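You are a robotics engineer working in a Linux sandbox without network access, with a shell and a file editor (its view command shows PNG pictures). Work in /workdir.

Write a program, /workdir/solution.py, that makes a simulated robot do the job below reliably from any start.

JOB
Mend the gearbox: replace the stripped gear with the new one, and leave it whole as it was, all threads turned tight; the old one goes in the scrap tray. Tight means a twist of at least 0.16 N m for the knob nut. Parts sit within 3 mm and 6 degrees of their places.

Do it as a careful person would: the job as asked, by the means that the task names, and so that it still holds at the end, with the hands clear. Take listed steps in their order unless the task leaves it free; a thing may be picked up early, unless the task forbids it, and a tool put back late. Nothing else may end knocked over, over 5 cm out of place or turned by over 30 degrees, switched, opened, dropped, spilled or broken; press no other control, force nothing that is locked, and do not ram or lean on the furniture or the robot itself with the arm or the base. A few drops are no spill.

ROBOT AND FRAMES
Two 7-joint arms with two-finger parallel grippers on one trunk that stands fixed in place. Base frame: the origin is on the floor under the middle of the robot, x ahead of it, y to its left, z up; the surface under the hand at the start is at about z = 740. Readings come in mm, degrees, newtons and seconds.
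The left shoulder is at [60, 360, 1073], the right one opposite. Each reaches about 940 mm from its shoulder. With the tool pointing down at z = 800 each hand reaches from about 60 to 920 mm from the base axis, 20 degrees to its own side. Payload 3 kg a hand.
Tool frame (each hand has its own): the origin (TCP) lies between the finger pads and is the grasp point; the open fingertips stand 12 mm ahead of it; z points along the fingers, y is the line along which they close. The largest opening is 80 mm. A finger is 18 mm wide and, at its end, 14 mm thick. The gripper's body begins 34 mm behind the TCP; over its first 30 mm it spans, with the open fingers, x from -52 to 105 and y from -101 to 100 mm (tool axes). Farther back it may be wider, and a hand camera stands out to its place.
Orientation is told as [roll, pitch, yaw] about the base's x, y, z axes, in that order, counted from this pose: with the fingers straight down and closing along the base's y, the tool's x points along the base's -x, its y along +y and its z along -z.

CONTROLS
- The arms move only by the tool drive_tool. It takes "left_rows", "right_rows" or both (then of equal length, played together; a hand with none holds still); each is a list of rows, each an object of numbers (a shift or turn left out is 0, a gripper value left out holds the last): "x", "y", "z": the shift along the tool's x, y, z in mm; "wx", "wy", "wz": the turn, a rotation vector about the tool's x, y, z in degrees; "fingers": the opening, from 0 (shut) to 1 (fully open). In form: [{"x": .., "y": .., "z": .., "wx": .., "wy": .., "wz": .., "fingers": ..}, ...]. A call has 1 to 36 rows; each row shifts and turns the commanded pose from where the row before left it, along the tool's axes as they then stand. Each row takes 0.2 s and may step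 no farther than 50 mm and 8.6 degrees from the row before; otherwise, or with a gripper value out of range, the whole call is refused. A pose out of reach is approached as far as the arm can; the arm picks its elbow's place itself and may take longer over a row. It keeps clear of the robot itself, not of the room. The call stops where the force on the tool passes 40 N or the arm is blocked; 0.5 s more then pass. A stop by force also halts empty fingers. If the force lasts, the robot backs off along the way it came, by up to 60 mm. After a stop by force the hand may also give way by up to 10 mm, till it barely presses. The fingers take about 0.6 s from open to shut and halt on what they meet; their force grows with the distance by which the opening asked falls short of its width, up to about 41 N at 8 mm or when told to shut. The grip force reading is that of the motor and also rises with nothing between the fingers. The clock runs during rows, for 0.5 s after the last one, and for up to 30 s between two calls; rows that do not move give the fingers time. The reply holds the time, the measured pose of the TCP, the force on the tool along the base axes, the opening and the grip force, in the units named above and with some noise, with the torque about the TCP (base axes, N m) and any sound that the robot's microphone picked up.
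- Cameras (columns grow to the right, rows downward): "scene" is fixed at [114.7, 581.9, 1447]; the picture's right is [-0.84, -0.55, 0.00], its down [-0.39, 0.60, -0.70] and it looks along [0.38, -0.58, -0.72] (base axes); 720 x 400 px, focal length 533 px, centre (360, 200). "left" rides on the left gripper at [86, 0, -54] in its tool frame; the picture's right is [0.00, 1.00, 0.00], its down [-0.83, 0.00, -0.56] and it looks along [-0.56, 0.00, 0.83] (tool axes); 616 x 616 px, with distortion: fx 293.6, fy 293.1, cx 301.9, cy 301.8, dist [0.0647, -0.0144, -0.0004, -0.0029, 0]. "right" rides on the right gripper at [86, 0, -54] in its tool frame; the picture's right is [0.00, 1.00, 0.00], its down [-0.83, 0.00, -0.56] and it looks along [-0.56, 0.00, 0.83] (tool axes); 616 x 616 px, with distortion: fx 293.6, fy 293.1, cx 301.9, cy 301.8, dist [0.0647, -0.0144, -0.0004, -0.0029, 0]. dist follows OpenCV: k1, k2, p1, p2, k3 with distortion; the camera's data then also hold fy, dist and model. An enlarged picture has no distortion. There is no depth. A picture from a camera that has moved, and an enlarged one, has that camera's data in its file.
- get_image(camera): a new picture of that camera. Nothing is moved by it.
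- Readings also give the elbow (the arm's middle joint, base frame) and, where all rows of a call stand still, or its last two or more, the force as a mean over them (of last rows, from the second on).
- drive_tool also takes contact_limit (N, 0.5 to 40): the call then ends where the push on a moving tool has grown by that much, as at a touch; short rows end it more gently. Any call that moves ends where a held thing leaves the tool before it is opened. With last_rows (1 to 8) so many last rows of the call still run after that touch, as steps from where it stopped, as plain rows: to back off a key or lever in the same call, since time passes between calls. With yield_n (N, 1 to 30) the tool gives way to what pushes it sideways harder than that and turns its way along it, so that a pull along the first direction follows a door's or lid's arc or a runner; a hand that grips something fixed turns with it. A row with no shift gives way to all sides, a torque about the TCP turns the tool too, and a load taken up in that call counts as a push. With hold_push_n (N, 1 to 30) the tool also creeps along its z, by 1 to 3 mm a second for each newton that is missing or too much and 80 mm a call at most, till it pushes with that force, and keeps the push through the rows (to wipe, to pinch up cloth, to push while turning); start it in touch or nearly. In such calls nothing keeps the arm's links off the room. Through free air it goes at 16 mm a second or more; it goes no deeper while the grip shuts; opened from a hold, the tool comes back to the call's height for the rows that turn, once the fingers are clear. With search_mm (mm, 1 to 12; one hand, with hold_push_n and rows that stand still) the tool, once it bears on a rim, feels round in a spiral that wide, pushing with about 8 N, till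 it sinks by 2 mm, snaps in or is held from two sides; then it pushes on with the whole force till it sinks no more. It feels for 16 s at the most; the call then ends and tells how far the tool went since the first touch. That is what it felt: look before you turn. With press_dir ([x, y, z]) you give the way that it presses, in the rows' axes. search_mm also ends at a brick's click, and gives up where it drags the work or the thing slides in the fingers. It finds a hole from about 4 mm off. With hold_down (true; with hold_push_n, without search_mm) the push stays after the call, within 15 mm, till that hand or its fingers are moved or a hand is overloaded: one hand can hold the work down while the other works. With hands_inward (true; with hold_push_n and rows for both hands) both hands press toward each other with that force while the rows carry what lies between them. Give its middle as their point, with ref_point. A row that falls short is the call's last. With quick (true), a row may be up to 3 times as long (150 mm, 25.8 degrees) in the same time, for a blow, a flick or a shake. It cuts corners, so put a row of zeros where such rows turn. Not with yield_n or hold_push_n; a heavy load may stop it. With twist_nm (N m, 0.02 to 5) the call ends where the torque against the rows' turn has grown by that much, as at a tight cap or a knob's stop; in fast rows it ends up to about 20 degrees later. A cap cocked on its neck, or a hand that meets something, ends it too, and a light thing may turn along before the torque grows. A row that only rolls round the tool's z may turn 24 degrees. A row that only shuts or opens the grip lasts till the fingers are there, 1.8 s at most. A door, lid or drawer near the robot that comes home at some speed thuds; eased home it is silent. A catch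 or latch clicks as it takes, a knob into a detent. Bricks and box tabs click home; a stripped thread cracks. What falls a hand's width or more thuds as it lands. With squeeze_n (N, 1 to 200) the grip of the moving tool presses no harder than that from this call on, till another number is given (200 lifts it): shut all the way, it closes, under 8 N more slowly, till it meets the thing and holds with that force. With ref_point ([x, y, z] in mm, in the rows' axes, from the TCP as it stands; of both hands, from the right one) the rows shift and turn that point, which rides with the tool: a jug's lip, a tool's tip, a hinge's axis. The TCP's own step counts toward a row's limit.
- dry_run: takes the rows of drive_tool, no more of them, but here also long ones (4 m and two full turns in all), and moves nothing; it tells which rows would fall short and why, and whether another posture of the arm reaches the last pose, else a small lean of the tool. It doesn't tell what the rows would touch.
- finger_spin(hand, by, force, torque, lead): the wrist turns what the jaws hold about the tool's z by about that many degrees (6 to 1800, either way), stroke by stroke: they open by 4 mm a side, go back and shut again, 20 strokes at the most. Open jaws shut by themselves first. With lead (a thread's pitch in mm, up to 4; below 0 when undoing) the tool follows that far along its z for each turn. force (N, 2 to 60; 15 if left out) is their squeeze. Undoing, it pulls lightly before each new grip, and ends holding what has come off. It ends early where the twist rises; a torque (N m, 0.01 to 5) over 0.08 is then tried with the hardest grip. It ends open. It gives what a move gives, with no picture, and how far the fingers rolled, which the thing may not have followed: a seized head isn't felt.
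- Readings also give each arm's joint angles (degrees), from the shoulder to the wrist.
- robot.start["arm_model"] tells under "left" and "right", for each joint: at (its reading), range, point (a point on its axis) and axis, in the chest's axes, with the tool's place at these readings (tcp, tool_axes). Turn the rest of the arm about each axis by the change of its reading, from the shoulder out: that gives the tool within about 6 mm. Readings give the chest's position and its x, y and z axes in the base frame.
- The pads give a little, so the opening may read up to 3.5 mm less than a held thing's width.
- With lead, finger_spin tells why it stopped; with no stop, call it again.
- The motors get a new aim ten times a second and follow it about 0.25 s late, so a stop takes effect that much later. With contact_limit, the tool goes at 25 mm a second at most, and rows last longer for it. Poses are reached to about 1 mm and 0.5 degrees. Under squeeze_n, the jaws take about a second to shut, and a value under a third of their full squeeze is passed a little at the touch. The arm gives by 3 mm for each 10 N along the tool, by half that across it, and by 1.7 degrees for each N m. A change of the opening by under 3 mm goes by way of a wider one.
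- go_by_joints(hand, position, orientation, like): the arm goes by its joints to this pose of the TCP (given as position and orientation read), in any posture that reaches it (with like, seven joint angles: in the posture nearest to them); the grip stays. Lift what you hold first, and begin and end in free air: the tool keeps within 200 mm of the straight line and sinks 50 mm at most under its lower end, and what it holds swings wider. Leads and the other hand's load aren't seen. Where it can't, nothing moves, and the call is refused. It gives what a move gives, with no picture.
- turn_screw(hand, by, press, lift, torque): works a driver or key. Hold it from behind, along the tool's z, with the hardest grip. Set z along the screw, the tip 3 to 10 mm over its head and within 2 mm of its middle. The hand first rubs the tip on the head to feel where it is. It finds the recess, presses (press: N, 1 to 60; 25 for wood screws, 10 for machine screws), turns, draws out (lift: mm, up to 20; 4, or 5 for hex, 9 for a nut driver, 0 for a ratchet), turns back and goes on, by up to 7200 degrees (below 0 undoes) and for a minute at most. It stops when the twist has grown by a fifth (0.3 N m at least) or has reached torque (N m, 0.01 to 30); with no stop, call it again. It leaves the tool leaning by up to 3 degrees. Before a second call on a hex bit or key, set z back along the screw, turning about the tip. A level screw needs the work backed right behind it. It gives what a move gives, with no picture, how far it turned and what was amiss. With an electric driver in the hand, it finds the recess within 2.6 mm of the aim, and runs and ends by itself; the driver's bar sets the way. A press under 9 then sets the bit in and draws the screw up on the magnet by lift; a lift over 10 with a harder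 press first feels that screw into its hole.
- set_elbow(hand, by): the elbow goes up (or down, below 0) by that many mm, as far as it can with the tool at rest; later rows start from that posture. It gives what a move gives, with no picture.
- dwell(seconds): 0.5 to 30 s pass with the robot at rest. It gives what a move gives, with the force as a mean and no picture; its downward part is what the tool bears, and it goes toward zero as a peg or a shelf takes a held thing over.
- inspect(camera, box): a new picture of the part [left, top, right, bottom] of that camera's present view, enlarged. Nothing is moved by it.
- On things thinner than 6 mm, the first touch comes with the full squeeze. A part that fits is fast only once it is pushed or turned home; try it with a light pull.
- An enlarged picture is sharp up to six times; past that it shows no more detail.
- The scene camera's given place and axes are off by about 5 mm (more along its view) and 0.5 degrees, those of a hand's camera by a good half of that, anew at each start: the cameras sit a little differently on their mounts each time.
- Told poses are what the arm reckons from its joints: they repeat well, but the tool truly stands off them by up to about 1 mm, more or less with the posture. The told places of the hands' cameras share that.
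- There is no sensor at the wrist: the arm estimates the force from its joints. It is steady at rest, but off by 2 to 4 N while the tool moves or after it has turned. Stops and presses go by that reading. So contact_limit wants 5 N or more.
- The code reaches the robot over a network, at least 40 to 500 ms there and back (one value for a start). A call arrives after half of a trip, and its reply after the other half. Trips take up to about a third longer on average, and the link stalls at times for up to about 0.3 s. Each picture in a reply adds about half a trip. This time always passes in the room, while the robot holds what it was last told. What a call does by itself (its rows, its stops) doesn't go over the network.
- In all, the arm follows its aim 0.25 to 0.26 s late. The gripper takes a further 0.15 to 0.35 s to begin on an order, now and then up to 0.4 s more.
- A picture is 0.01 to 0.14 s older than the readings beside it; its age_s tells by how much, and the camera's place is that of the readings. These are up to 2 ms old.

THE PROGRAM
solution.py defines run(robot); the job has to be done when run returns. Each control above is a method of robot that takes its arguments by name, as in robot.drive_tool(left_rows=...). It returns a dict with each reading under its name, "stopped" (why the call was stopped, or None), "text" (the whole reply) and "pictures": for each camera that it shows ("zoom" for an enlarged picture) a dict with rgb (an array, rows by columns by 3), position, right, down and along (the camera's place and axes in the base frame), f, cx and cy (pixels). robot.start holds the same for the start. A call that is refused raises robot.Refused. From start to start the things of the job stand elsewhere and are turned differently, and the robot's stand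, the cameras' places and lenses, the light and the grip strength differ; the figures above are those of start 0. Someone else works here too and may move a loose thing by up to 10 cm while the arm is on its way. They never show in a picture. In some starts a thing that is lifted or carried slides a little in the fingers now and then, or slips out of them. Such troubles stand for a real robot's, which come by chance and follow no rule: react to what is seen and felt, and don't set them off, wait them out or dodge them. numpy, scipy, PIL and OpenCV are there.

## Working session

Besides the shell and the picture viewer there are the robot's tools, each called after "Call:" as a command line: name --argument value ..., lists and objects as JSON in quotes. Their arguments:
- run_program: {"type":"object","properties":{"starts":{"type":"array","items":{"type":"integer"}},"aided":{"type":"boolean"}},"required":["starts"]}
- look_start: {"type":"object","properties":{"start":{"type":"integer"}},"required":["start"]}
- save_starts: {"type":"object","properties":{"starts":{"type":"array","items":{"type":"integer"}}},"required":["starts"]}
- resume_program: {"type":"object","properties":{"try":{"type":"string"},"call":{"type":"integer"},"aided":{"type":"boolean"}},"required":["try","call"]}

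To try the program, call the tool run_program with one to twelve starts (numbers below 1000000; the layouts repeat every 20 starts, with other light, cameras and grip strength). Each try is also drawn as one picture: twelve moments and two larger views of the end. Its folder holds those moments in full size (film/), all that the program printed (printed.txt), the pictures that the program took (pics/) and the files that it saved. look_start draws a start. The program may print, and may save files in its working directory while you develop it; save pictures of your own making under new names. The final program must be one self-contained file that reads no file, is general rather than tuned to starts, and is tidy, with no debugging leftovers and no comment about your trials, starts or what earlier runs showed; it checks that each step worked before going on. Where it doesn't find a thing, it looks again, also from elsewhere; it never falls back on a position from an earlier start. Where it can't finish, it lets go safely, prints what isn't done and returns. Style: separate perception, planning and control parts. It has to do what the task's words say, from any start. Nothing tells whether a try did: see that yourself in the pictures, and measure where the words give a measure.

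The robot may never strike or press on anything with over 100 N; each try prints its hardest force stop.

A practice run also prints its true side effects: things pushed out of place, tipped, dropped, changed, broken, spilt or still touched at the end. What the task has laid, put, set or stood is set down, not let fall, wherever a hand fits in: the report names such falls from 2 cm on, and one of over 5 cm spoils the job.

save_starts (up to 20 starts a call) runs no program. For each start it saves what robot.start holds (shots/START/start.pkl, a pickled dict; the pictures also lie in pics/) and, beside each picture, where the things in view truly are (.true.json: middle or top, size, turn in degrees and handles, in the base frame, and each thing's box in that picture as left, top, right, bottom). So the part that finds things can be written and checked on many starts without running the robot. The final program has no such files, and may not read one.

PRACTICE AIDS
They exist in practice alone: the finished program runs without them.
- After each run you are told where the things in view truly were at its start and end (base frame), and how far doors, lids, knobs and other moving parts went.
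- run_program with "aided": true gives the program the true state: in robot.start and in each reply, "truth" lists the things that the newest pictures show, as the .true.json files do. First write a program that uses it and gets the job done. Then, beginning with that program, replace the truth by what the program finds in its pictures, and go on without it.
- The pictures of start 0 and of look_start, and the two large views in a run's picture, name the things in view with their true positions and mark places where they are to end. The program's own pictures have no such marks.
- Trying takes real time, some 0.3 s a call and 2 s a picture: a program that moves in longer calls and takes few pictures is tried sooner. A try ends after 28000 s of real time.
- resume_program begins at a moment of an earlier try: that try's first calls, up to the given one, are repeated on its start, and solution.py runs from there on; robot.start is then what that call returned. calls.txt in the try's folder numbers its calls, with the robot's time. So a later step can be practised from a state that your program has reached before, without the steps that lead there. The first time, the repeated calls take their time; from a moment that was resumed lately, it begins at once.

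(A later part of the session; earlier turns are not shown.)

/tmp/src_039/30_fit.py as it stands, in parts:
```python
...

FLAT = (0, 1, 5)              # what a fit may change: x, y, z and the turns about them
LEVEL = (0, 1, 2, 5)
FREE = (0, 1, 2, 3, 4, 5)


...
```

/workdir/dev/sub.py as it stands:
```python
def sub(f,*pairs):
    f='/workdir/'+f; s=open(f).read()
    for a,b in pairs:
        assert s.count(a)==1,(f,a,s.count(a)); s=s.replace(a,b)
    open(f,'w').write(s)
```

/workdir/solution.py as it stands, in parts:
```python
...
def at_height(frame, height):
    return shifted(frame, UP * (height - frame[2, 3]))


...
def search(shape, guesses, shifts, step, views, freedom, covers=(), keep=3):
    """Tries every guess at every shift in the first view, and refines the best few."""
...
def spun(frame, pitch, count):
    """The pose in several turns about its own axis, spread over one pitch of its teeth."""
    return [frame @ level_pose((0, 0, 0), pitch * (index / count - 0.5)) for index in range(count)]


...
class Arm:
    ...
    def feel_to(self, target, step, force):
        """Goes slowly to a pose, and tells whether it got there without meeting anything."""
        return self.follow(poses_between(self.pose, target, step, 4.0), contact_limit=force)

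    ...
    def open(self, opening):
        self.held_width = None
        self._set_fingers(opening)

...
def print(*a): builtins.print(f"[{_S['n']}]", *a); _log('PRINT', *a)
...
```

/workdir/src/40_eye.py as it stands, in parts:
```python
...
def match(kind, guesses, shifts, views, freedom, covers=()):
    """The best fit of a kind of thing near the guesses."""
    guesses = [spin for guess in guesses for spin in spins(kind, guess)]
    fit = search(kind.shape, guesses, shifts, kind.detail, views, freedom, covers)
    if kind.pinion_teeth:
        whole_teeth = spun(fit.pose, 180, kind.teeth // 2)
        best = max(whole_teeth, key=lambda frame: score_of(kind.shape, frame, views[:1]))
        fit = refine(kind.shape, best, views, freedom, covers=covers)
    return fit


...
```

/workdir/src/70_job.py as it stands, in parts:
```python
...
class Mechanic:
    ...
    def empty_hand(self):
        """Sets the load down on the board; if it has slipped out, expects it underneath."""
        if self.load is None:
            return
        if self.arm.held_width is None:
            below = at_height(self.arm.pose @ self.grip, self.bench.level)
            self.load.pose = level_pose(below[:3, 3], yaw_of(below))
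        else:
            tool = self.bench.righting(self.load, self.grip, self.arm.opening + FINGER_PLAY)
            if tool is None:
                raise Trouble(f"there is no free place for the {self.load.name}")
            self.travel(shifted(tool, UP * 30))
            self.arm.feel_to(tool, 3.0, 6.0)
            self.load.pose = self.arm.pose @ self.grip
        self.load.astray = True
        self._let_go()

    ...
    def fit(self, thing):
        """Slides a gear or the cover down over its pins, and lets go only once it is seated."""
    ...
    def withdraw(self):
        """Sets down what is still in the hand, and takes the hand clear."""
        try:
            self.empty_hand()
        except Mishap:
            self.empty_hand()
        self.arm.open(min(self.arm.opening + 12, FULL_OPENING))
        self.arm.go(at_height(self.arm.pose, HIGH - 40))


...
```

Call:
run_program --starts '[121,122,123,125,126,127,128,131,134,137]' --aided true

```text
start 121: the program ran to its end; ended at 917 s after 650 calls; force stops 0; side effects: none; picture: runs/041_start121/film.png
truly, at the start (base frame, mm): blue gear middle [513.0, 124.0, 789.0], turned -90.0 degrees; new gear middle [485.0, 324.0, 759.0], turned -132.0 degrees; orange gear middle [513.0, 64.0, 812.0], turned -90.0 degrees; gearbox cover middle [513.0, 100.0, 813.0], turned -90.0 degrees; knob nut middle [513.0, 180.0, 824.0], turned -90.0 degrees; knob nut middle [513.0, 20.0, 824.0], turned -90.0 degrees; stripped gear middle [513.0, 95.0, 799.0], turned -90.0 degrees; scrap tray top [513.0, -71.0, 754.0], turned -8.0 degrees; scrap tray middle [513.0, -71.0, 763.0], turned -8.0 degrees; gearbox leaflet middle [764.0, 85.0, 873.0], turned -92.0 degrees; gearbox base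 middle [513.0, 100.0, 786.0], turned -90.0 degrees; controller leaflet middle [982.0, -205.0, 873.0], turned -90.0 degrees; gearbox repair board middle [478.0, 100.0, 751.0], turned -90.0 degrees
truly, at the end (base frame, mm): blue gear middle [513.0, 124.0, 789.0], turned -90.0 degrees; new gear middle [513.0, 95.0, 799.0], turned -113.0 degrees; orange gear middle [513.0, 64.0, 812.0], turned -91.0 degrees; gearbox cover middle [512.0, 99.0, 813.0], turned -90.0 degrees; knob nut middle [513.0, 180.0, 824.0], turned -10.0 degrees; knob nut middle [512.0, 20.0, 824.0], turned 12.0 degrees; stripped gear middle [513.0, -70.0, 763.0], turned -117.0 degrees; scrap tray top [513.0, -71.0, 754.0], turned -8.0 degrees; gearbox base middle [513.0, 100.0, 786.0], turned -90.0 degrees; gearbox repair board middle [478.0, 100.0, 751.0], turned -90.0 degrees; gearbox leaflet middle [764.0, 85.0, 873.0], turned -92.0 degrees; scrap tray middle [513.0, -71.0, 763.0], turned -8.0 degrees; black patch lead middle [599.0, -643.0, 743.0]
[85] Trying again to take off the first knob nut: it slipped out of the fingers.
[157] Trying again to take off the second knob nut: it slipped out of the fingers.
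[272] Trying again to fit the new gear: it slipped out of the fingers.
[407] Trying again to screw the first knob nut tight: it slipped out of the fingers.
[501] A knob nut is tight: it bears at least 0.44 N m.
[517] Trying again to screw the second knob nut tight: it slipped out of the fingers.
[638] A knob nut is tight: it bears at least 0.56 N m.
[648] The gearbox is mended, and the stripped gear lies in the scrap tray.

start 122: the program ran to its end; ended at 1212 s after 773 calls; force stops 0; side effects: none; picture: runs/041_start122/film.png
truly, at the start (base frame, mm): blue gear middle [463.0, 124.0, 789.0], turned -90.0 degrees; new gear middle [466.0, 307.0, 759.0], turned 30.0 degrees; orange gear middle [463.0, 64.0, 812.0], turned -90.0 degrees; gearbox cover middle [463.0, 100.0, 813.0], turned -90.0 degrees; knob nut middle [463.0, 180.0, 824.0], turned -90.0 degrees; knob nut middle [463.0, 20.0, 824.0], turned -90.0 degrees; stripped gear middle [463.0, 95.0, 799.0], turned -90.0 degrees; scrap tray top [478.0, -135.0, 754.0], turned -90.0 degrees; gearbox leaflet middle [704.0, 106.0, 873.0], turned -93.0 degrees; scrap tray middle [478.0, -135.0, 763.0], turned -90.0 degrees; gearbox base middle [463.0, 100.0, 786.0], turned -90.0 degrees; controller leaflet middle [932.0, -205.0, 873.0], turned -90.0 degrees; gearbox repair board middle [428.0, 100.0, 751.0], turned -90.0 degrees; cup leaflet middle [932.0, 410.0, 873.0], turned -90.0 degrees
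truly, at the end (base frame, mm): blue gear middle [463.0, 125.0, 789.0], turned -90.0 degrees; new gear middle [463.0, 96.0, 799.0], turned 39.0 degrees; orange gear middle [463.0, 65.0, 812.0], turned -82.0 degrees; gearbox cover middle [463.0, 101.0, 813.0], turned -90.0 degrees; knob nut middle [464.0, 180.0, 824.0], turned -154.0 degrees; knob nut middle [463.0, 20.0, 824.0], turned -62.0 degrees; stripped gear middle [478.0, -134.0, 763.0], turned 55.0 degrees; scrap tray top [478.0, -135.0, 754.0], turned -90.0 degrees; gearbox base middle [463.0, 100.0, 786.0], turned -90.0 degrees; gearbox repair board middle [428.0, 100.0, 751.0], turned -90.0 degrees; gearbox leaflet middle [704.0, 106.0, 873.0], turned -93.0 degrees; scrap tray middle [478.0, -135.0, 763.0], turned -90.0 degrees; black patch lead middle [549.0, -643.0, 743.0]; black patch plug middle [649.0, -598.0, 746.0], turned -90.0 degrees
[84] Trying again to take off the first knob nut: it slipped out of the fingers.
[206] Trying again to take off the second knob nut: it slipped out of the fingers.
[240] Trying again to take off the cover: it slipped out of the fingers.
[322] Trying again to lay the stripped gear in the scrap tray: it slipped out of the fingers.
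[352] Trying again to lay the stripped gear in the scrap tray: it slipped out of the fingers.
[514] Trying again to put the orange gear back: it slipped out of the fingers.
[680] A knob nut is tight: it bears at least 0.51 N m.
[761] A knob nut is tight: it bears at least 0.61 N m.
[771] The gearbox is mended, and the stripped gear lies in the scrap tray.

start 123: the program ran to its end; ended at 816 s after 549 calls; force stops 0; side effects: none; picture: runs/041_start123/film.png
truly, at the start (base frame, mm): blue gear middle [463.0, 124.0, 789.0], turned -90.0 degrees; new gear middle [378.0, 214.0, 759.0], turned 122.0 degrees; orange gear middle [463.0, 64.0, 812.0], turned -90.0 degrees; gearbox cover middle [463.0, 100.0, 813.0], turned -90.0 degrees; knob nut middle [463.0, 180.0, 824.0], turned -90.0 degrees; knob nut middle [463.0, 20.0, 824.0], turned -90.0 degrees; stripped gear middle [463.0, 95.0, 799.0], turned -90.0 degrees; scrap tray top [478.0, -135.0, 754.0], turned -90.0 degrees; scrap tray middle [478.0, -135.0, 763.0], turned -90.0 degrees; gearbox leaflet middle [705.0, 72.0, 873.0], turned -87.0 degrees; gearbox base middle [463.0, 100.0, 786.0], turned -90.0 degrees; gearbox repair board middle [428.0, 100.0, 751.0], turned -90.0 degrees; controller leaflet middle [932.0, -205.0, 873.0], turned -90.0 degrees
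truly, at the end (base frame, mm): blue gear middle [464.0, 124.0, 789.0], turned -91.0 degrees; new gear middle [463.0, 95.0, 799.0], turned 114.0 degrees; orange gear middle [463.0, 64.0, 812.0], turned -90.0 degrees; gearbox cover middle [463.0, 100.0, 813.0], turned -90.0 degrees; knob nut middle [464.0, 180.0, 824.0], turned 65.0 degrees; knob nut middle [463.0, 20.0, 824.0], turned 108.0 degrees; stripped gear middle [478.0, -135.0, 763.0], turned -101.0 degrees; scrap tray top [478.0, -135.0, 754.0], turned -90.0 degrees; gearbox base middle [463.0, 100.0, 786.0], turned -90.0 degrees; gearbox repair board middle [428.0, 100.0, 751.0], turned -90.0 degrees; gearbox leaflet middle [705.0, 72.0, 873.0], turned -87.0 degrees; scrap tray middle [478.0, -135.0, 763.0], turned -90.0 degrees; black patch lead middle [548.0, -643.0, 743.0]; black patch plug middle [649.0, -598.0, 746.0], turned -90.0 degrees
[83] Trying again to take off the first knob nut: it slipped out of the fingers.
[154] Trying again to take off the second knob nut: it slipped out of the fingers.
[343] Trying again to screw the first knob nut tight: it slipped out of the fingers.
[462] A knob nut is tight: it bears at least 0.55 N m.
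[537] A knob nut is tight: it bears at least 0.39 N m.
[547] The gearbox is mended, and the stripped gear lies in the scrap tray.

start 125: the program ran to its end; ended at 841 s after 598 calls; force stops 0; side effects: none; picture: runs/041_start125/film.png
truly, at the start (base frame, mm): blue gear middle [463.0, 124.0, 789.0], turned -90.0 degrees; new gear middle [567.0, 205.0, 759.0], turned -145.0 degrees; orange gear middle [463.0, 64.0, 812.0], turned -90.0 degrees; gearbox cover middle [463.0, 100.0, 813.0], turned -90.0 degrees; knob nut middle [463.0, 180.0, 824.0], turned -90.0 degrees; knob nut middle [463.0, 20.0, 824.0], turned -90.0 degrees; stripped gear middle [463.0, 95.0, 799.0], turned -90.0 degrees; scrap tray top [478.0, -135.0, 754.0], turned -90.0 degrees; scrap tray middle [478.0, -135.0, 763.0], turned -90.0 degrees; gearbox leaflet middle [717.0, 127.0, 873.0], turned -92.0 degrees; gearbox base middle [463.0, 100.0, 786.0], turned -90.0 degrees; gearbox repair board middle [428.0, 100.0, 751.0], turned -90.0 degrees
truly, at the end (base frame, mm): blue gear middle [463.0, 123.0, 789.0], turned -91.0 degrees; new gear middle [463.0, 94.0, 799.0], turned 163.0 degrees; orange gear middle [462.0, 63.0, 812.0], turned -91.0 degrees; gearbox cover middle [462.0, 99.0, 813.0], turned -90.0 degrees; knob nut middle [463.0, 179.0, 824.0], turned 33.0 degrees; knob nut middle [462.0, 19.0, 824.0], turned -64.0 degrees; stripped gear middle [478.0, -136.0, 763.0], turned -100.0 degrees; scrap tray top [478.0, -136.0, 754.0], turned -90.0 degrees; gearbox base middle [463.0, 99.0, 786.0], turned -90.0 degrees; gearbox repair board middle [428.0, 99.0, 751.0], turned -90.0 degrees; gearbox leaflet middle [717.0, 127.0, 873.0], turned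 -92.0 degrees; scrap tray middle [478.0, -136.0, 763.0], turned -90.0 degrees; black patch lead middle [548.0, -643.0, 743.0]; black patch plug middle [649.0, -598.0, 746.0], turned -90.0 degrees
[82] Trying again to take off the first knob nut: it slipped out of the fingers.
[161] Trying again to take off the second knob nut: it slipped out of the fingers.
[215] Trying again to take out the orange gear: it slipped out of the fingers.
[249] Trying again to lay the stripped gear in the scrap tray: it slipped out of the fingers.
[400] Trying again to screw the first knob nut tight: it slipped out of the fingers.
[489] A knob nut is tight: it bears at least 0.49 N m.
[586] A knob nut is tight: it bears at least 0.48 N m.
[596] The gearbox is mended, and the stripped gear lies in the scrap tray.

start 126: the program ran to its end; ended at 1451 s after 917 calls; force stops 0; side effects: none; picture: runs/041_start126/film.png
truly, at the start (base frame, mm): blue gear middle [463.0, 124.0, 789.0], turned -90.0 degrees; new gear middle [537.0, -19.0, 759.0], turned 116.0 degrees; orange gear middle [463.0, 64.0, 812.0], turned -90.0 degrees; gearbox cover middle [463.0, 100.0, 813.0], turned -90.0 degrees; knob nut middle [463.0, 180.0, 824.0], turned -90.0 degrees; knob nut middle [463.0, 20.0, 824.0], turned -90.0 degrees; stripped gear middle [463.0, 95.0, 799.0], turned -90.0 degrees; scrap tray top [478.0, -135.0, 754.0], turned -90.0 degrees; gearbox leaflet middle [692.0, 73.0, 873.0], turned -90.0 degrees; scrap tray middle [478.0, -135.0, 763.0], turned -90.0 degrees; gearbox base middle [463.0, 100.0, 786.0], turned -90.0 degrees; gearbox repair board middle [428.0, 100.0, 751.0], turned -90.0 degrees; controller leaflet middle [932.0, -205.0, 873.0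], turned -90.0 degrees
truly, at the end (base frame, mm): blue gear middle [463.0, 123.0, 789.0], turned -92.0 degrees; new gear middle [462.0, 94.0, 799.0], turned -142.0 degrees; orange gear middle [463.0, 64.0, 812.0], turned -92.0 degrees; gearbox cover middle [462.0, 100.0, 813.0], turned -90.0 degrees; knob nut middle [463.0, 180.0, 824.0], turned -43.0 degrees; knob nut middle [462.0, 20.0, 824.0], turned 66.0 degrees; stripped gear middle [478.0, -136.0, 763.0], turned -101.0 degrees; scrap tray top [478.0, -135.0, 754.0], turned -90.0 degrees; gearbox base middle [463.0, 100.0, 786.0], turned -90.0 degrees; gearbox repair board middle [428.0, 100.0, 751.0], turned -90.0 degrees; gearbox leaflet middle [692.0, 73.0, 873.0], turned -90.0 degrees; scrap tray middle [478.0, -135.0, 763.0], turned -90.0 degrees; black patch lead middle [549.0, -643.0, 743.0]; black patch plug middle [649.0, -598.0, 746.0], turned -90.0 degrees
[137] Trying again to take off the second knob nut: it slipped out of the fingers.
[152] Trying again to take off the second knob nut: it slipped out of the fingers.
[246] Trying again to fit the new gear: it slipped out of the fingers.
[667] Trying again to put the cover back: it slipped out of the fingers.
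[832] A knob nut is tight: it bears at least 0.59 N m.
[905] A knob nut is tight: it bears at least 0.28 N m.
[915] The gearbox is mended, and the stripped gear lies in the scrap tray.

start 127: the program ran to its end; ended at 1314 s after 852 calls; force stops 0; side effects: none; picture: runs/041_start127/film.png
truly, at the start (base frame, mm): blue gear middle [463.0, 224.0, 789.0], turned -90.0 degrees; new gear middle [448.0, 329.0, 759.0], turned -81.0 degrees; orange gear middle [463.0, 164.0, 812.0], turned -90.0 degrees; gearbox cover middle [463.0, 200.0, 813.0], turned -90.0 degrees; knob nut middle [463.0, 280.0, 824.0], turned -90.0 degrees; knob nut middle [463.0, 120.0, 824.0], turned -90.0 degrees; stripped gear middle [463.0, 195.0, 799.0], turned -90.0 degrees; scrap tray top [478.0, -35.0, 754.0], turned -90.0 degrees; scrap tray middle [478.0, -35.0, 763.0], turned -90.0 degrees; gearbox leaflet middle [703.0, 114.0, 873.0], turned -91.0 degrees; gearbox base middle [463.0, 200.0, 786.0], turned -90.0 degrees; gearbox repair board middle [428.0, 200.0, 751.0], turned -90.0 degrees
truly, at the end (base frame, mm): blue gear middle [463.0, 223.0, 789.0], turned -91.0 degrees; new gear middle [463.0, 194.0, 799.0], turned 89.0 degrees; orange gear middle [463.0, 163.0, 812.0], turned 133.0 degrees; gearbox cover middle [463.0, 198.0, 813.0], turned -90.0 degrees; knob nut middle [463.0, 279.0, 824.0], turned -35.0 degrees; knob nut middle [463.0, 119.0, 824.0], turned 71.0 degrees; stripped gear middle [477.0, -36.0, 763.0], turned -76.0 degrees; scrap tray top [478.0, -36.0, 754.0], turned -90.0 degrees; gearbox base middle [463.0, 199.0, 786.0], turned -90.0 degrees; gearbox repair board middle [428.0, 199.0, 751.0], turned -90.0 degrees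; gearbox leaflet middle [703.0, 114.0, 873.0], turned -91.0 degrees; scrap tray middle [478.0, -36.0, 763.0], turned -90.0 degrees; black patch lead middle [549.0, -543.0, 743.0]; black patch plug middle [649.0, -498.0, 746.0], turned -90.0 degrees; red patch lead middle [549.0, -688.0, 743.0]; black patch plug middle [649.0, -588.0, 746.0], turned -90.0 degrees
[138] Trying again to take off the second knob nut: it slipped out of the fingers.
[170] Trying again to take off the cover: it slipped out of the fingers.
[244] Trying again to lay the stripped gear in the scrap tray: it slipped out of the fingers.
[305] Trying again to fit the new gear: it slipped out of the fingers.
[494] Trying again to put the orange gear back: it slipped out of the fingers.
[711] A knob nut is tight: it bears at least 0.54 N m.
[727] Trying again to screw the second knob nut tight: it slipped out of the fingers.
[840] A knob nut is tight: it bears at least 0.52 N m.
[850] The gearbox is mended, and the stripped gear lies in the scrap tray.

start 128: the program ran to its end; ended at 1053 s after 696 calls; force stops 0; side effects: none; picture: runs/041_start128/film.png
truly, at the start (base frame, mm): blue gear middle [563.0, 74.0, 789.0], turned -90.0 degrees; new gear middle [639.0, 43.0, 759.0], turned -117.0 degrees; orange gear middle [563.0, 14.0, 812.0], turned -90.0 degrees; gearbox cover middle [563.0, 50.0, 813.0], turned -90.0 degrees; knob nut middle [563.0, 130.0, 824.0], turned -90.0 degrees; knob nut middle [563.0, -30.0, 824.0], turned -90.0 degrees; stripped gear middle [563.0, 45.0, 799.0], turned -90.0 degrees; scrap tray top [578.0, -185.0, 754.0], turned -90.0 degrees; scrap tray middle [578.0, -185.0, 763.0], turned -90.0 degrees; gearbox base middle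 [563.0, 50.0, 786.0], turned -90.0 degrees; gearbox repair board middle [528.0, 50.0, 751.0], turned -90.0 degrees; gearbox leaflet middle [814.0, -46.0, 873.0], turned -88.0 degrees
truly, at the end (base frame, mm): blue gear middle [563.0, 73.0, 789.0], turned -92.0 degrees; new gear middle [563.0, 44.0, 799.0], turned 161.0 degrees; orange gear middle [563.0, 13.0, 812.0], turned -137.0 degrees; gearbox cover middle [563.0, 49.0, 813.0], turned -90.0 degrees; knob nut middle [564.0, 129.0, 824.0], turned 20.0 degrees; knob nut middle [563.0, -31.0, 824.0], turned -21.0 degrees; stripped gear middle [579.0, -186.0, 763.0], turned -101.0 degrees; scrap tray top [578.0, -186.0, 754.0], turned -90.0 degrees; gearbox base middle [563.0, 49.0, 786.0], turned -90.0 degrees; gearbox repair board middle [528.0, 49.0, 751.0], turned -90.0 degrees; gearbox leaflet middle [814.0, -46.0, 873.0], turned -88.0 degrees; scrap tray middle [578.0, -186.0, 763.0], turned -90.0 degrees
[83] Trying again to take off the first knob nut: it slipped out of the fingers.
[121] Trying again to take off the first knob nut: it slipped out of the fingers.
[269] Trying again to take off the second knob nut: it slipped out of the fingers.
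[404] Trying again to put the orange gear back: it slipped out of the fingers.
[502] Trying again to screw the first knob nut tight: it slipped out of the fingers.
[611] A knob nut is tight: it bears at least 0.29 N m.
[684] A knob nut is tight: it bears at least 0.34 N m.
[694] The gearbox is mended, and the stripped gear lies in the scrap tray.

start 131: the program ran to its end; ended at 1105 s after 733 calls; force stops 0; side effects: none; picture: runs/041_start131/film.png
truly, at the start (base frame, mm): blue gear middle [563.0, 124.0, 789.0], turned -90.0 degrees; new gear middle [615.0, 295.0, 759.0], turned -132.0 degrees; orange gear middle [563.0, 64.0, 812.0], turned -90.0 degrees; gearbox cover middle [563.0, 100.0, 813.0], turned -90.0 degrees; knob nut middle [563.0, 180.0, 824.0], turned -90.0 degrees; knob nut middle [563.0, 20.0, 824.0], turned -90.0 degrees; stripped gear middle [563.0, 95.0, 799.0], turned -90.0 degrees; scrap tray top [578.0, -135.0, 754.0], turned -90.0 degrees; scrap tray middle [578.0, -135.0, 763.0], turned -90.0 degrees; gearbox base middle [563.0, 100.0, 786.0], turned -90.0 degrees; gearbox repair board middle [528.0, 100.0, 751.0], turned -90.0 degrees
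truly, at the end (base frame, mm): blue gear middle [563.0, 123.0, 789.0], turned -92.0 degrees; new gear middle [563.0, 94.0, 799.0], turned 64.0 degrees; orange gear middle [563.0, 63.0, 812.0], turned -96.0 degrees; gearbox cover middle [563.0, 99.0, 813.0], turned -90.0 degrees; knob nut middle [563.0, 179.0, 824.0], turned -7.0 degrees; knob nut middle [563.0, 19.0, 824.0], turned -70.0 degrees; stripped gear middle [577.0, -136.0, 763.0], turned -125.0 degrees; scrap tray top [578.0, -136.0, 754.0], turned -90.0 degrees; gearbox base middle [563.0, 99.0, 786.0], turned -90.0 degrees; gearbox repair board middle [528.0, 99.0, 751.0], turned -90.0 degrees; gearbox leaflet middle [805.0, 125.0, 873.0], turned -87.0 degrees; scrap tray middle [578.0, -136.0, 763.0], turned -90.0 degrees; black patch lead middle [648.0, -643.0, 743.0]
[85] Trying again to take off the first knob nut: it slipped out of the fingers.
[158] Trying again to take off the second knob nut: it slipped out of the fingers.
[230] Trying again to lay the stripped gear in the scrap tray: it slipped out of the fingers.
[276] Trying again to fit the new gear: it slipped out of the fingers.
[419] Trying again to put the cover back: it slipped out of the fingers.
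[519] Trying again to screw the first knob nut tight: it slipped out of the fingers.
[612] A knob nut is tight: it bears at least 0.44 N m.
[627] Trying again to screw the second knob nut tight: it slipped out of the fingers.
[721] A knob nut is tight: it bears at least 0.52 N m.
[731] The gearbox is mended, and the stripped gear lies in the scrap tray.

start 134: the program ran to its end; ended at 895 s after 626 calls; force stops 0; side effects: none; picture: runs/041_start134/film.png
truly, at the start (base frame, mm): blue gear middle [563.0, 24.0, 789.0], turned -90.0 degrees; new gear middle [544.0, 216.0, 759.0], turned -45.0 degrees; orange gear middle [563.0, -36.0, 812.0], turned -90.0 degrees; gearbox cover middle [563.0, 0.0, 813.0], turned -90.0 degrees; knob nut middle [563.0, 80.0, 824.0], turned -90.0 degrees; knob nut middle [563.0, -80.0, 824.0], turned -90.0 degrees; stripped gear middle [563.0, -5.0, 799.0], turned -90.0 degrees; scrap tray top [578.0, -235.0, 754.0], turned -90.0 degrees; scrap tray middle [578.0, -235.0, 763.0], turned -90.0 degrees; gearbox base middle [563.0, 0.0, 786.0], turned -90.0 degrees; gearbox repair board middle [528.0, 0.0, 751.0], turned -90.0 degrees; gearbox leaflet middle [807.0, 6.0, 873.0], turned -91.0 degrees
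truly, at the end (base frame, mm): blue gear middle [563.0, 23.0, 789.0], turned -91.0 degrees; new gear middle [564.0, -6.0, 799.0], turned -114.0 degrees; orange gear middle [563.0, -37.0, 812.0], turned -91.0 degrees; gearbox cover middle [564.0, -1.0, 813.0], turned -90.0 degrees; knob nut middle [564.0, 79.0, 824.0], turned 39.0 degrees; knob nut middle [563.0, -81.0, 824.0], turned -2.0 degrees; stripped gear middle [572.0, -205.0, 763.0], turned -101.0 degrees; scrap tray top [578.0, -236.0, 754.0], turned -90.0 degrees; gearbox base middle [563.0, -1.0, 786.0], turned -90.0 degrees; gearbox repair board middle [528.0, 0.0, 751.0], turned -90.0 degrees; gearbox leaflet middle [807.0, 6.0, 873.0], turned -91.0 degrees; scrap tray middle [578.0, -236.0, 763.0], turned -90.0 degrees
[85] Trying again to take off the first knob nut: it slipped out of the fingers.
[158] Trying again to take off the second knob nut: it slipped out of the fingers.
[213] Trying again to take out the orange gear: it slipped out of the fingers.
[249] Trying again to lay the stripped gear in the scrap tray: it slipped out of the fingers.
[304] Trying again to fit the new gear: it slipped out of the fingers.
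[531] A knob nut is tight: it bears at least 0.44 N m.
[614] A knob nut is tight: it bears at least 0.48 N m.
[624] The gearbox is mended, and the stripped gear lies in the scrap tray.

start 137: the program ran to its end; ended at 1015 s after 619 calls; force stops 0; side effects: none; picture: runs/041_start137/film.png
truly, at the start (base frame, mm): blue gear middle [463.0, 124.0, 789.0], turned -90.0 degrees; new gear middle [553.0, 90.0, 759.0], turned -77.0 degrees; orange gear middle [463.0, 64.0, 812.0], turned -90.0 degrees; gearbox cover middle [463.0, 100.0, 813.0], turned -90.0 degrees; knob nut middle [463.0, 180.0, 824.0], turned -90.0 degrees; knob nut middle [463.0, 20.0, 824.0], turned -90.0 degrees; stripped gear middle [463.0, 95.0, 799.0], turned -90.0 degrees; scrap tray top [478.0, -135.0, 754.0], turned -90.0 degrees; scrap tray middle [478.0, -135.0, 763.0], turned -90.0 degrees; gearbox base middle [463.0, 100.0, 786.0], turned -90.0 degrees; gearbox leaflet middle [707.0, 134.0, 873.0], turned -88.0 degrees; gearbox repair board middle [428.0, 100.0, 751.0], turned -90.0 degrees
truly, at the end (base frame, mm): blue gear middle [463.0, 123.0, 789.0], turned -91.0 degrees; new gear middle [462.0, 94.0, 799.0], turned -14.0 degrees; orange gear middle [462.0, 63.0, 812.0], turned -147.0 degrees; gearbox cover middle [463.0, 99.0, 813.0], turned -90.0 degrees; knob nut middle [463.0, 179.0, 824.0], turned -64.0 degrees; knob nut middle [462.0, 19.0, 824.0], turned -158.0 degrees; stripped gear middle [478.0, -136.0, 763.0], turned -108.0 degrees; scrap tray top [478.0, -136.0, 754.0], turned -90.0 degrees; gearbox base middle [463.0, 99.0, 786.0], turned -90.0 degrees; gearbox repair board middle [428.0, 99.0, 751.0], turned -90.0 degrees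; gearbox leaflet middle [707.0, 134.0, 873.0], turned -88.0 degrees; scrap tray middle [478.0, -136.0, 763.0], turned -90.0 degrees; black patch lead middle [548.0, -643.0, 743.0]; black patch plug middle [649.0, -598.0, 746.0], turned -90.0 degrees
[83] Trying again to take off the first knob nut: it slipped out of the fingers.
[193] Trying again to take out the orange gear: it slipped out of the fingers.
[239] Trying again to lay the stripped gear in the scrap tray: it slipped out of the fingers.
[298] Trying again to fit the new gear: it slipped out of the fingers.
[500] A knob nut is tight: it bears at least 0.33 N m.
[518] Trying again to screw the second knob nut tight: it slipped out of the fingers.
[607] A knob nut is tight: it bears at least 0.34 N m.
[617] The gearbox is mended, and the stripped gear lies in the scrap tray.
```

```bash
cd /workdir && rm -rf /tmp/src_041 && cp -r src /tmp/src_041 && python - <<'E'
exec(open('dev/sub.py').read())
sub('src/70_job.py',("""        \"\"\"Sets down what is still in the hand, and takes the hand clear.\"\"\"
        try:
            self.empty_hand()
        except Mishap:
            self.empty_hand()
""","""        \"\"\"Sets down what is still in the hand, if need be right under it, and takes the hand clear.\"\"\"
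        try:
            self.empty_hand()
        except (Mishap, Trouble):
            if self.arm.held_width:
                self.arm.feel_to(at_height(self.arm.pose, self.bench.level), 5.0, 6.0)
"""),("""        \"\"\"Sets the load down on the board; if it has slipped out, expects it underneath.\"\"\"
""","""        \"\"\"Sets the load down at a free place; if it has slipped out, expects it underneath.\"\"\"
"""))
sub('src/40_eye.py',("""        whole_teeth = spun(fit.pose, 180, kind.teeth // 2)
        best = max(whole_teeth, key""","""        tooth_by_tooth = spun(fit.pose, 180, kind.teeth // 2)
        best = max(tooth_by_tooth, key"""))
E
./build.sh; awk 'length>120{print FILENAME": "FNR}' solution.py; python -m pyflakes solution.py 2>&1 | head; python - <<'E'
import ast,re,collections
src=open('/workdir/solution.py').read(); t=ast.parse(src)
names=[n.name for n in ast.walk(t) if isinstance(n,(ast.FunctionDef,ast.ClassDef))]+[x.id for n in t.body if isinstance(n,ast.Assign) for tt in n.targets for x in ast.walk(tt) if isinstance(x,ast.Name)]
print('unused:',[n for n in set(names) if len(re.findall(r'\b'+n+r'\b',src))<2])
print([ (i+1,l) for i,l in enumerate(src.splitlines()) if re.search(r'open\(.*["\']|pickle|truth|debug|TODO|start ?\d|trial run|earlier',l)])
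E
sed -n '/    def follow/,/    def feel_to/p' solution.py
```

```text
ok 0.4
1944 solution.py
python3.13: No module named pyflakes
unused: ['FLAT', 'run']
[]
    def follow(self, path, rests=0, **limits):
        """Goes through the poses, and tells whether it got through without a stop."""
        unhindered = self._drive(self._rows(path) + [{"z": 0.0}] * rests, **limits)
        if unhindered:
            self._check_reach(path[-1], 9)
        return unhindered

    def _is_at(self, target, tolerance):
        return max(distance(self.pose, target), norm(turn_between(self.pose, target))) < tolerance

    def _check_reach(self, target, tolerance):
        if not self._is_at(target, tolerance):
            self.fell_short = True
            raise Mishap(f"the {self.side} arm did not reach")

    def go(self, target, opening=None):
        """Goes straight to a pose through free air."""
        for attempt in range(4):
            if opening is None and distance(self.pose, target) < 2 and norm(turn_between(self.pose, target)) < 1:
                return
            rows = self._rows(poses_between(self.pose, target, 28 if self.held_width else 42, ROW_TWIST))
            if opening is not None:
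                rows[0].update(self._fingers(opening))
                opening = None
            unhindered = self._drive(rows + [{"z": 0.0}], **({"contact_limit": 12} if attempt else {}))
        if not (unhindered or self._is_at(target, 6)):
            raise Trouble(f"something is in the way of the {self.side} hand")
        self._check_reach(target, 6)

    @property
    def is_contorted(self):
        """Whether the upper arm or the forearm has wound itself up, which leads to the joints' ends."""
        return self.fell_short or abs(self.joints[2]) > 65 or abs(self.joints[4]) > 110

    def unwind(self, height):
        """Takes the hand up into free air, and from there by the joints into a plain posture."""
        x, y = unit(self.pose[:2, 3] - SHOULDER)
        position = np.append(SHOULDER + np.mean(EASY_REACH) * np.array([x, y]), height)
        aloft = turned(at_height(self.pose, height), swing(self.pose[:3, 2], np.array([x, y, -1.5])))
        self._drive(self._rows(poses_between(self.pose, aloft, 28, ROW_TWIST)))
        for _ in range(3):
            if self.pose[2, 3] < height - 120:
                outward = pose(position, self.pose[:3, :3])
                self._drive(self._rows(poses_between(self.pose, outward, 28, ROW_TWIST)), contact_limit=12)
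        if self.pose[2, 3] < height - 180:
            raise Trouble(f"the {self.side} arm cannot get up")
        self.fell_short = False
        like = np.array([-heading((x, y)), 0, 0, 115, 0, 65, -45])
        try:
            self._read(self.robot.go_by_joints(hand=self.side, position=position.tolist(),
                                               orientation=[0.0, 0.0, EASY_YAW], like=like.tolist()))
        except self.robot.Refused:
            self.go(hand_pose(position, EASY_YAW))

    def feel_to(self, target, step, force):
```

```bash
cd /workdir && python - <<'E'
exec(open('dev/sub.py').read())
sub('src/30_fit.py',("""FLAT = (0, 1, 5)              # what a fit may change: x, y, z and the turns about them
LEVEL = (0, 1, 2, 5)
FREE = (0, 1, 2, 3, 4, 5)
""","""FREE = (0, 1, 2, 3, 4, 5)     # what a fit may change: x, y, z and the turns about them
LEVEL = (0, 1, 2, 5)
"""))
E
./build.sh; md5sum solution.py; cp solution.py /tmp/final_042.py; tail -12 solution.py
```

```text
ok 0.3
1943 solution.py
e3929553aff5d550d16143a2cb73987c  solution.py
    ]
    try:
        while steps:
            mechanic.persist(*steps[0])
            del steps[0]
        print("The gearbox is mended, and the stripped gear lies in the scrap tray.")
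    except (Trouble, robot.Refused) as trouble:
        print(f"Stopped: {trouble}. Not done: {'; '.join(name for name, *_ in steps)}.")
    try:
        mechanic.withdraw()
    except (Trouble, Mishap, robot.Refused) as trouble:
        print(f"The hand could not be taken clear: {trouble}.")
```

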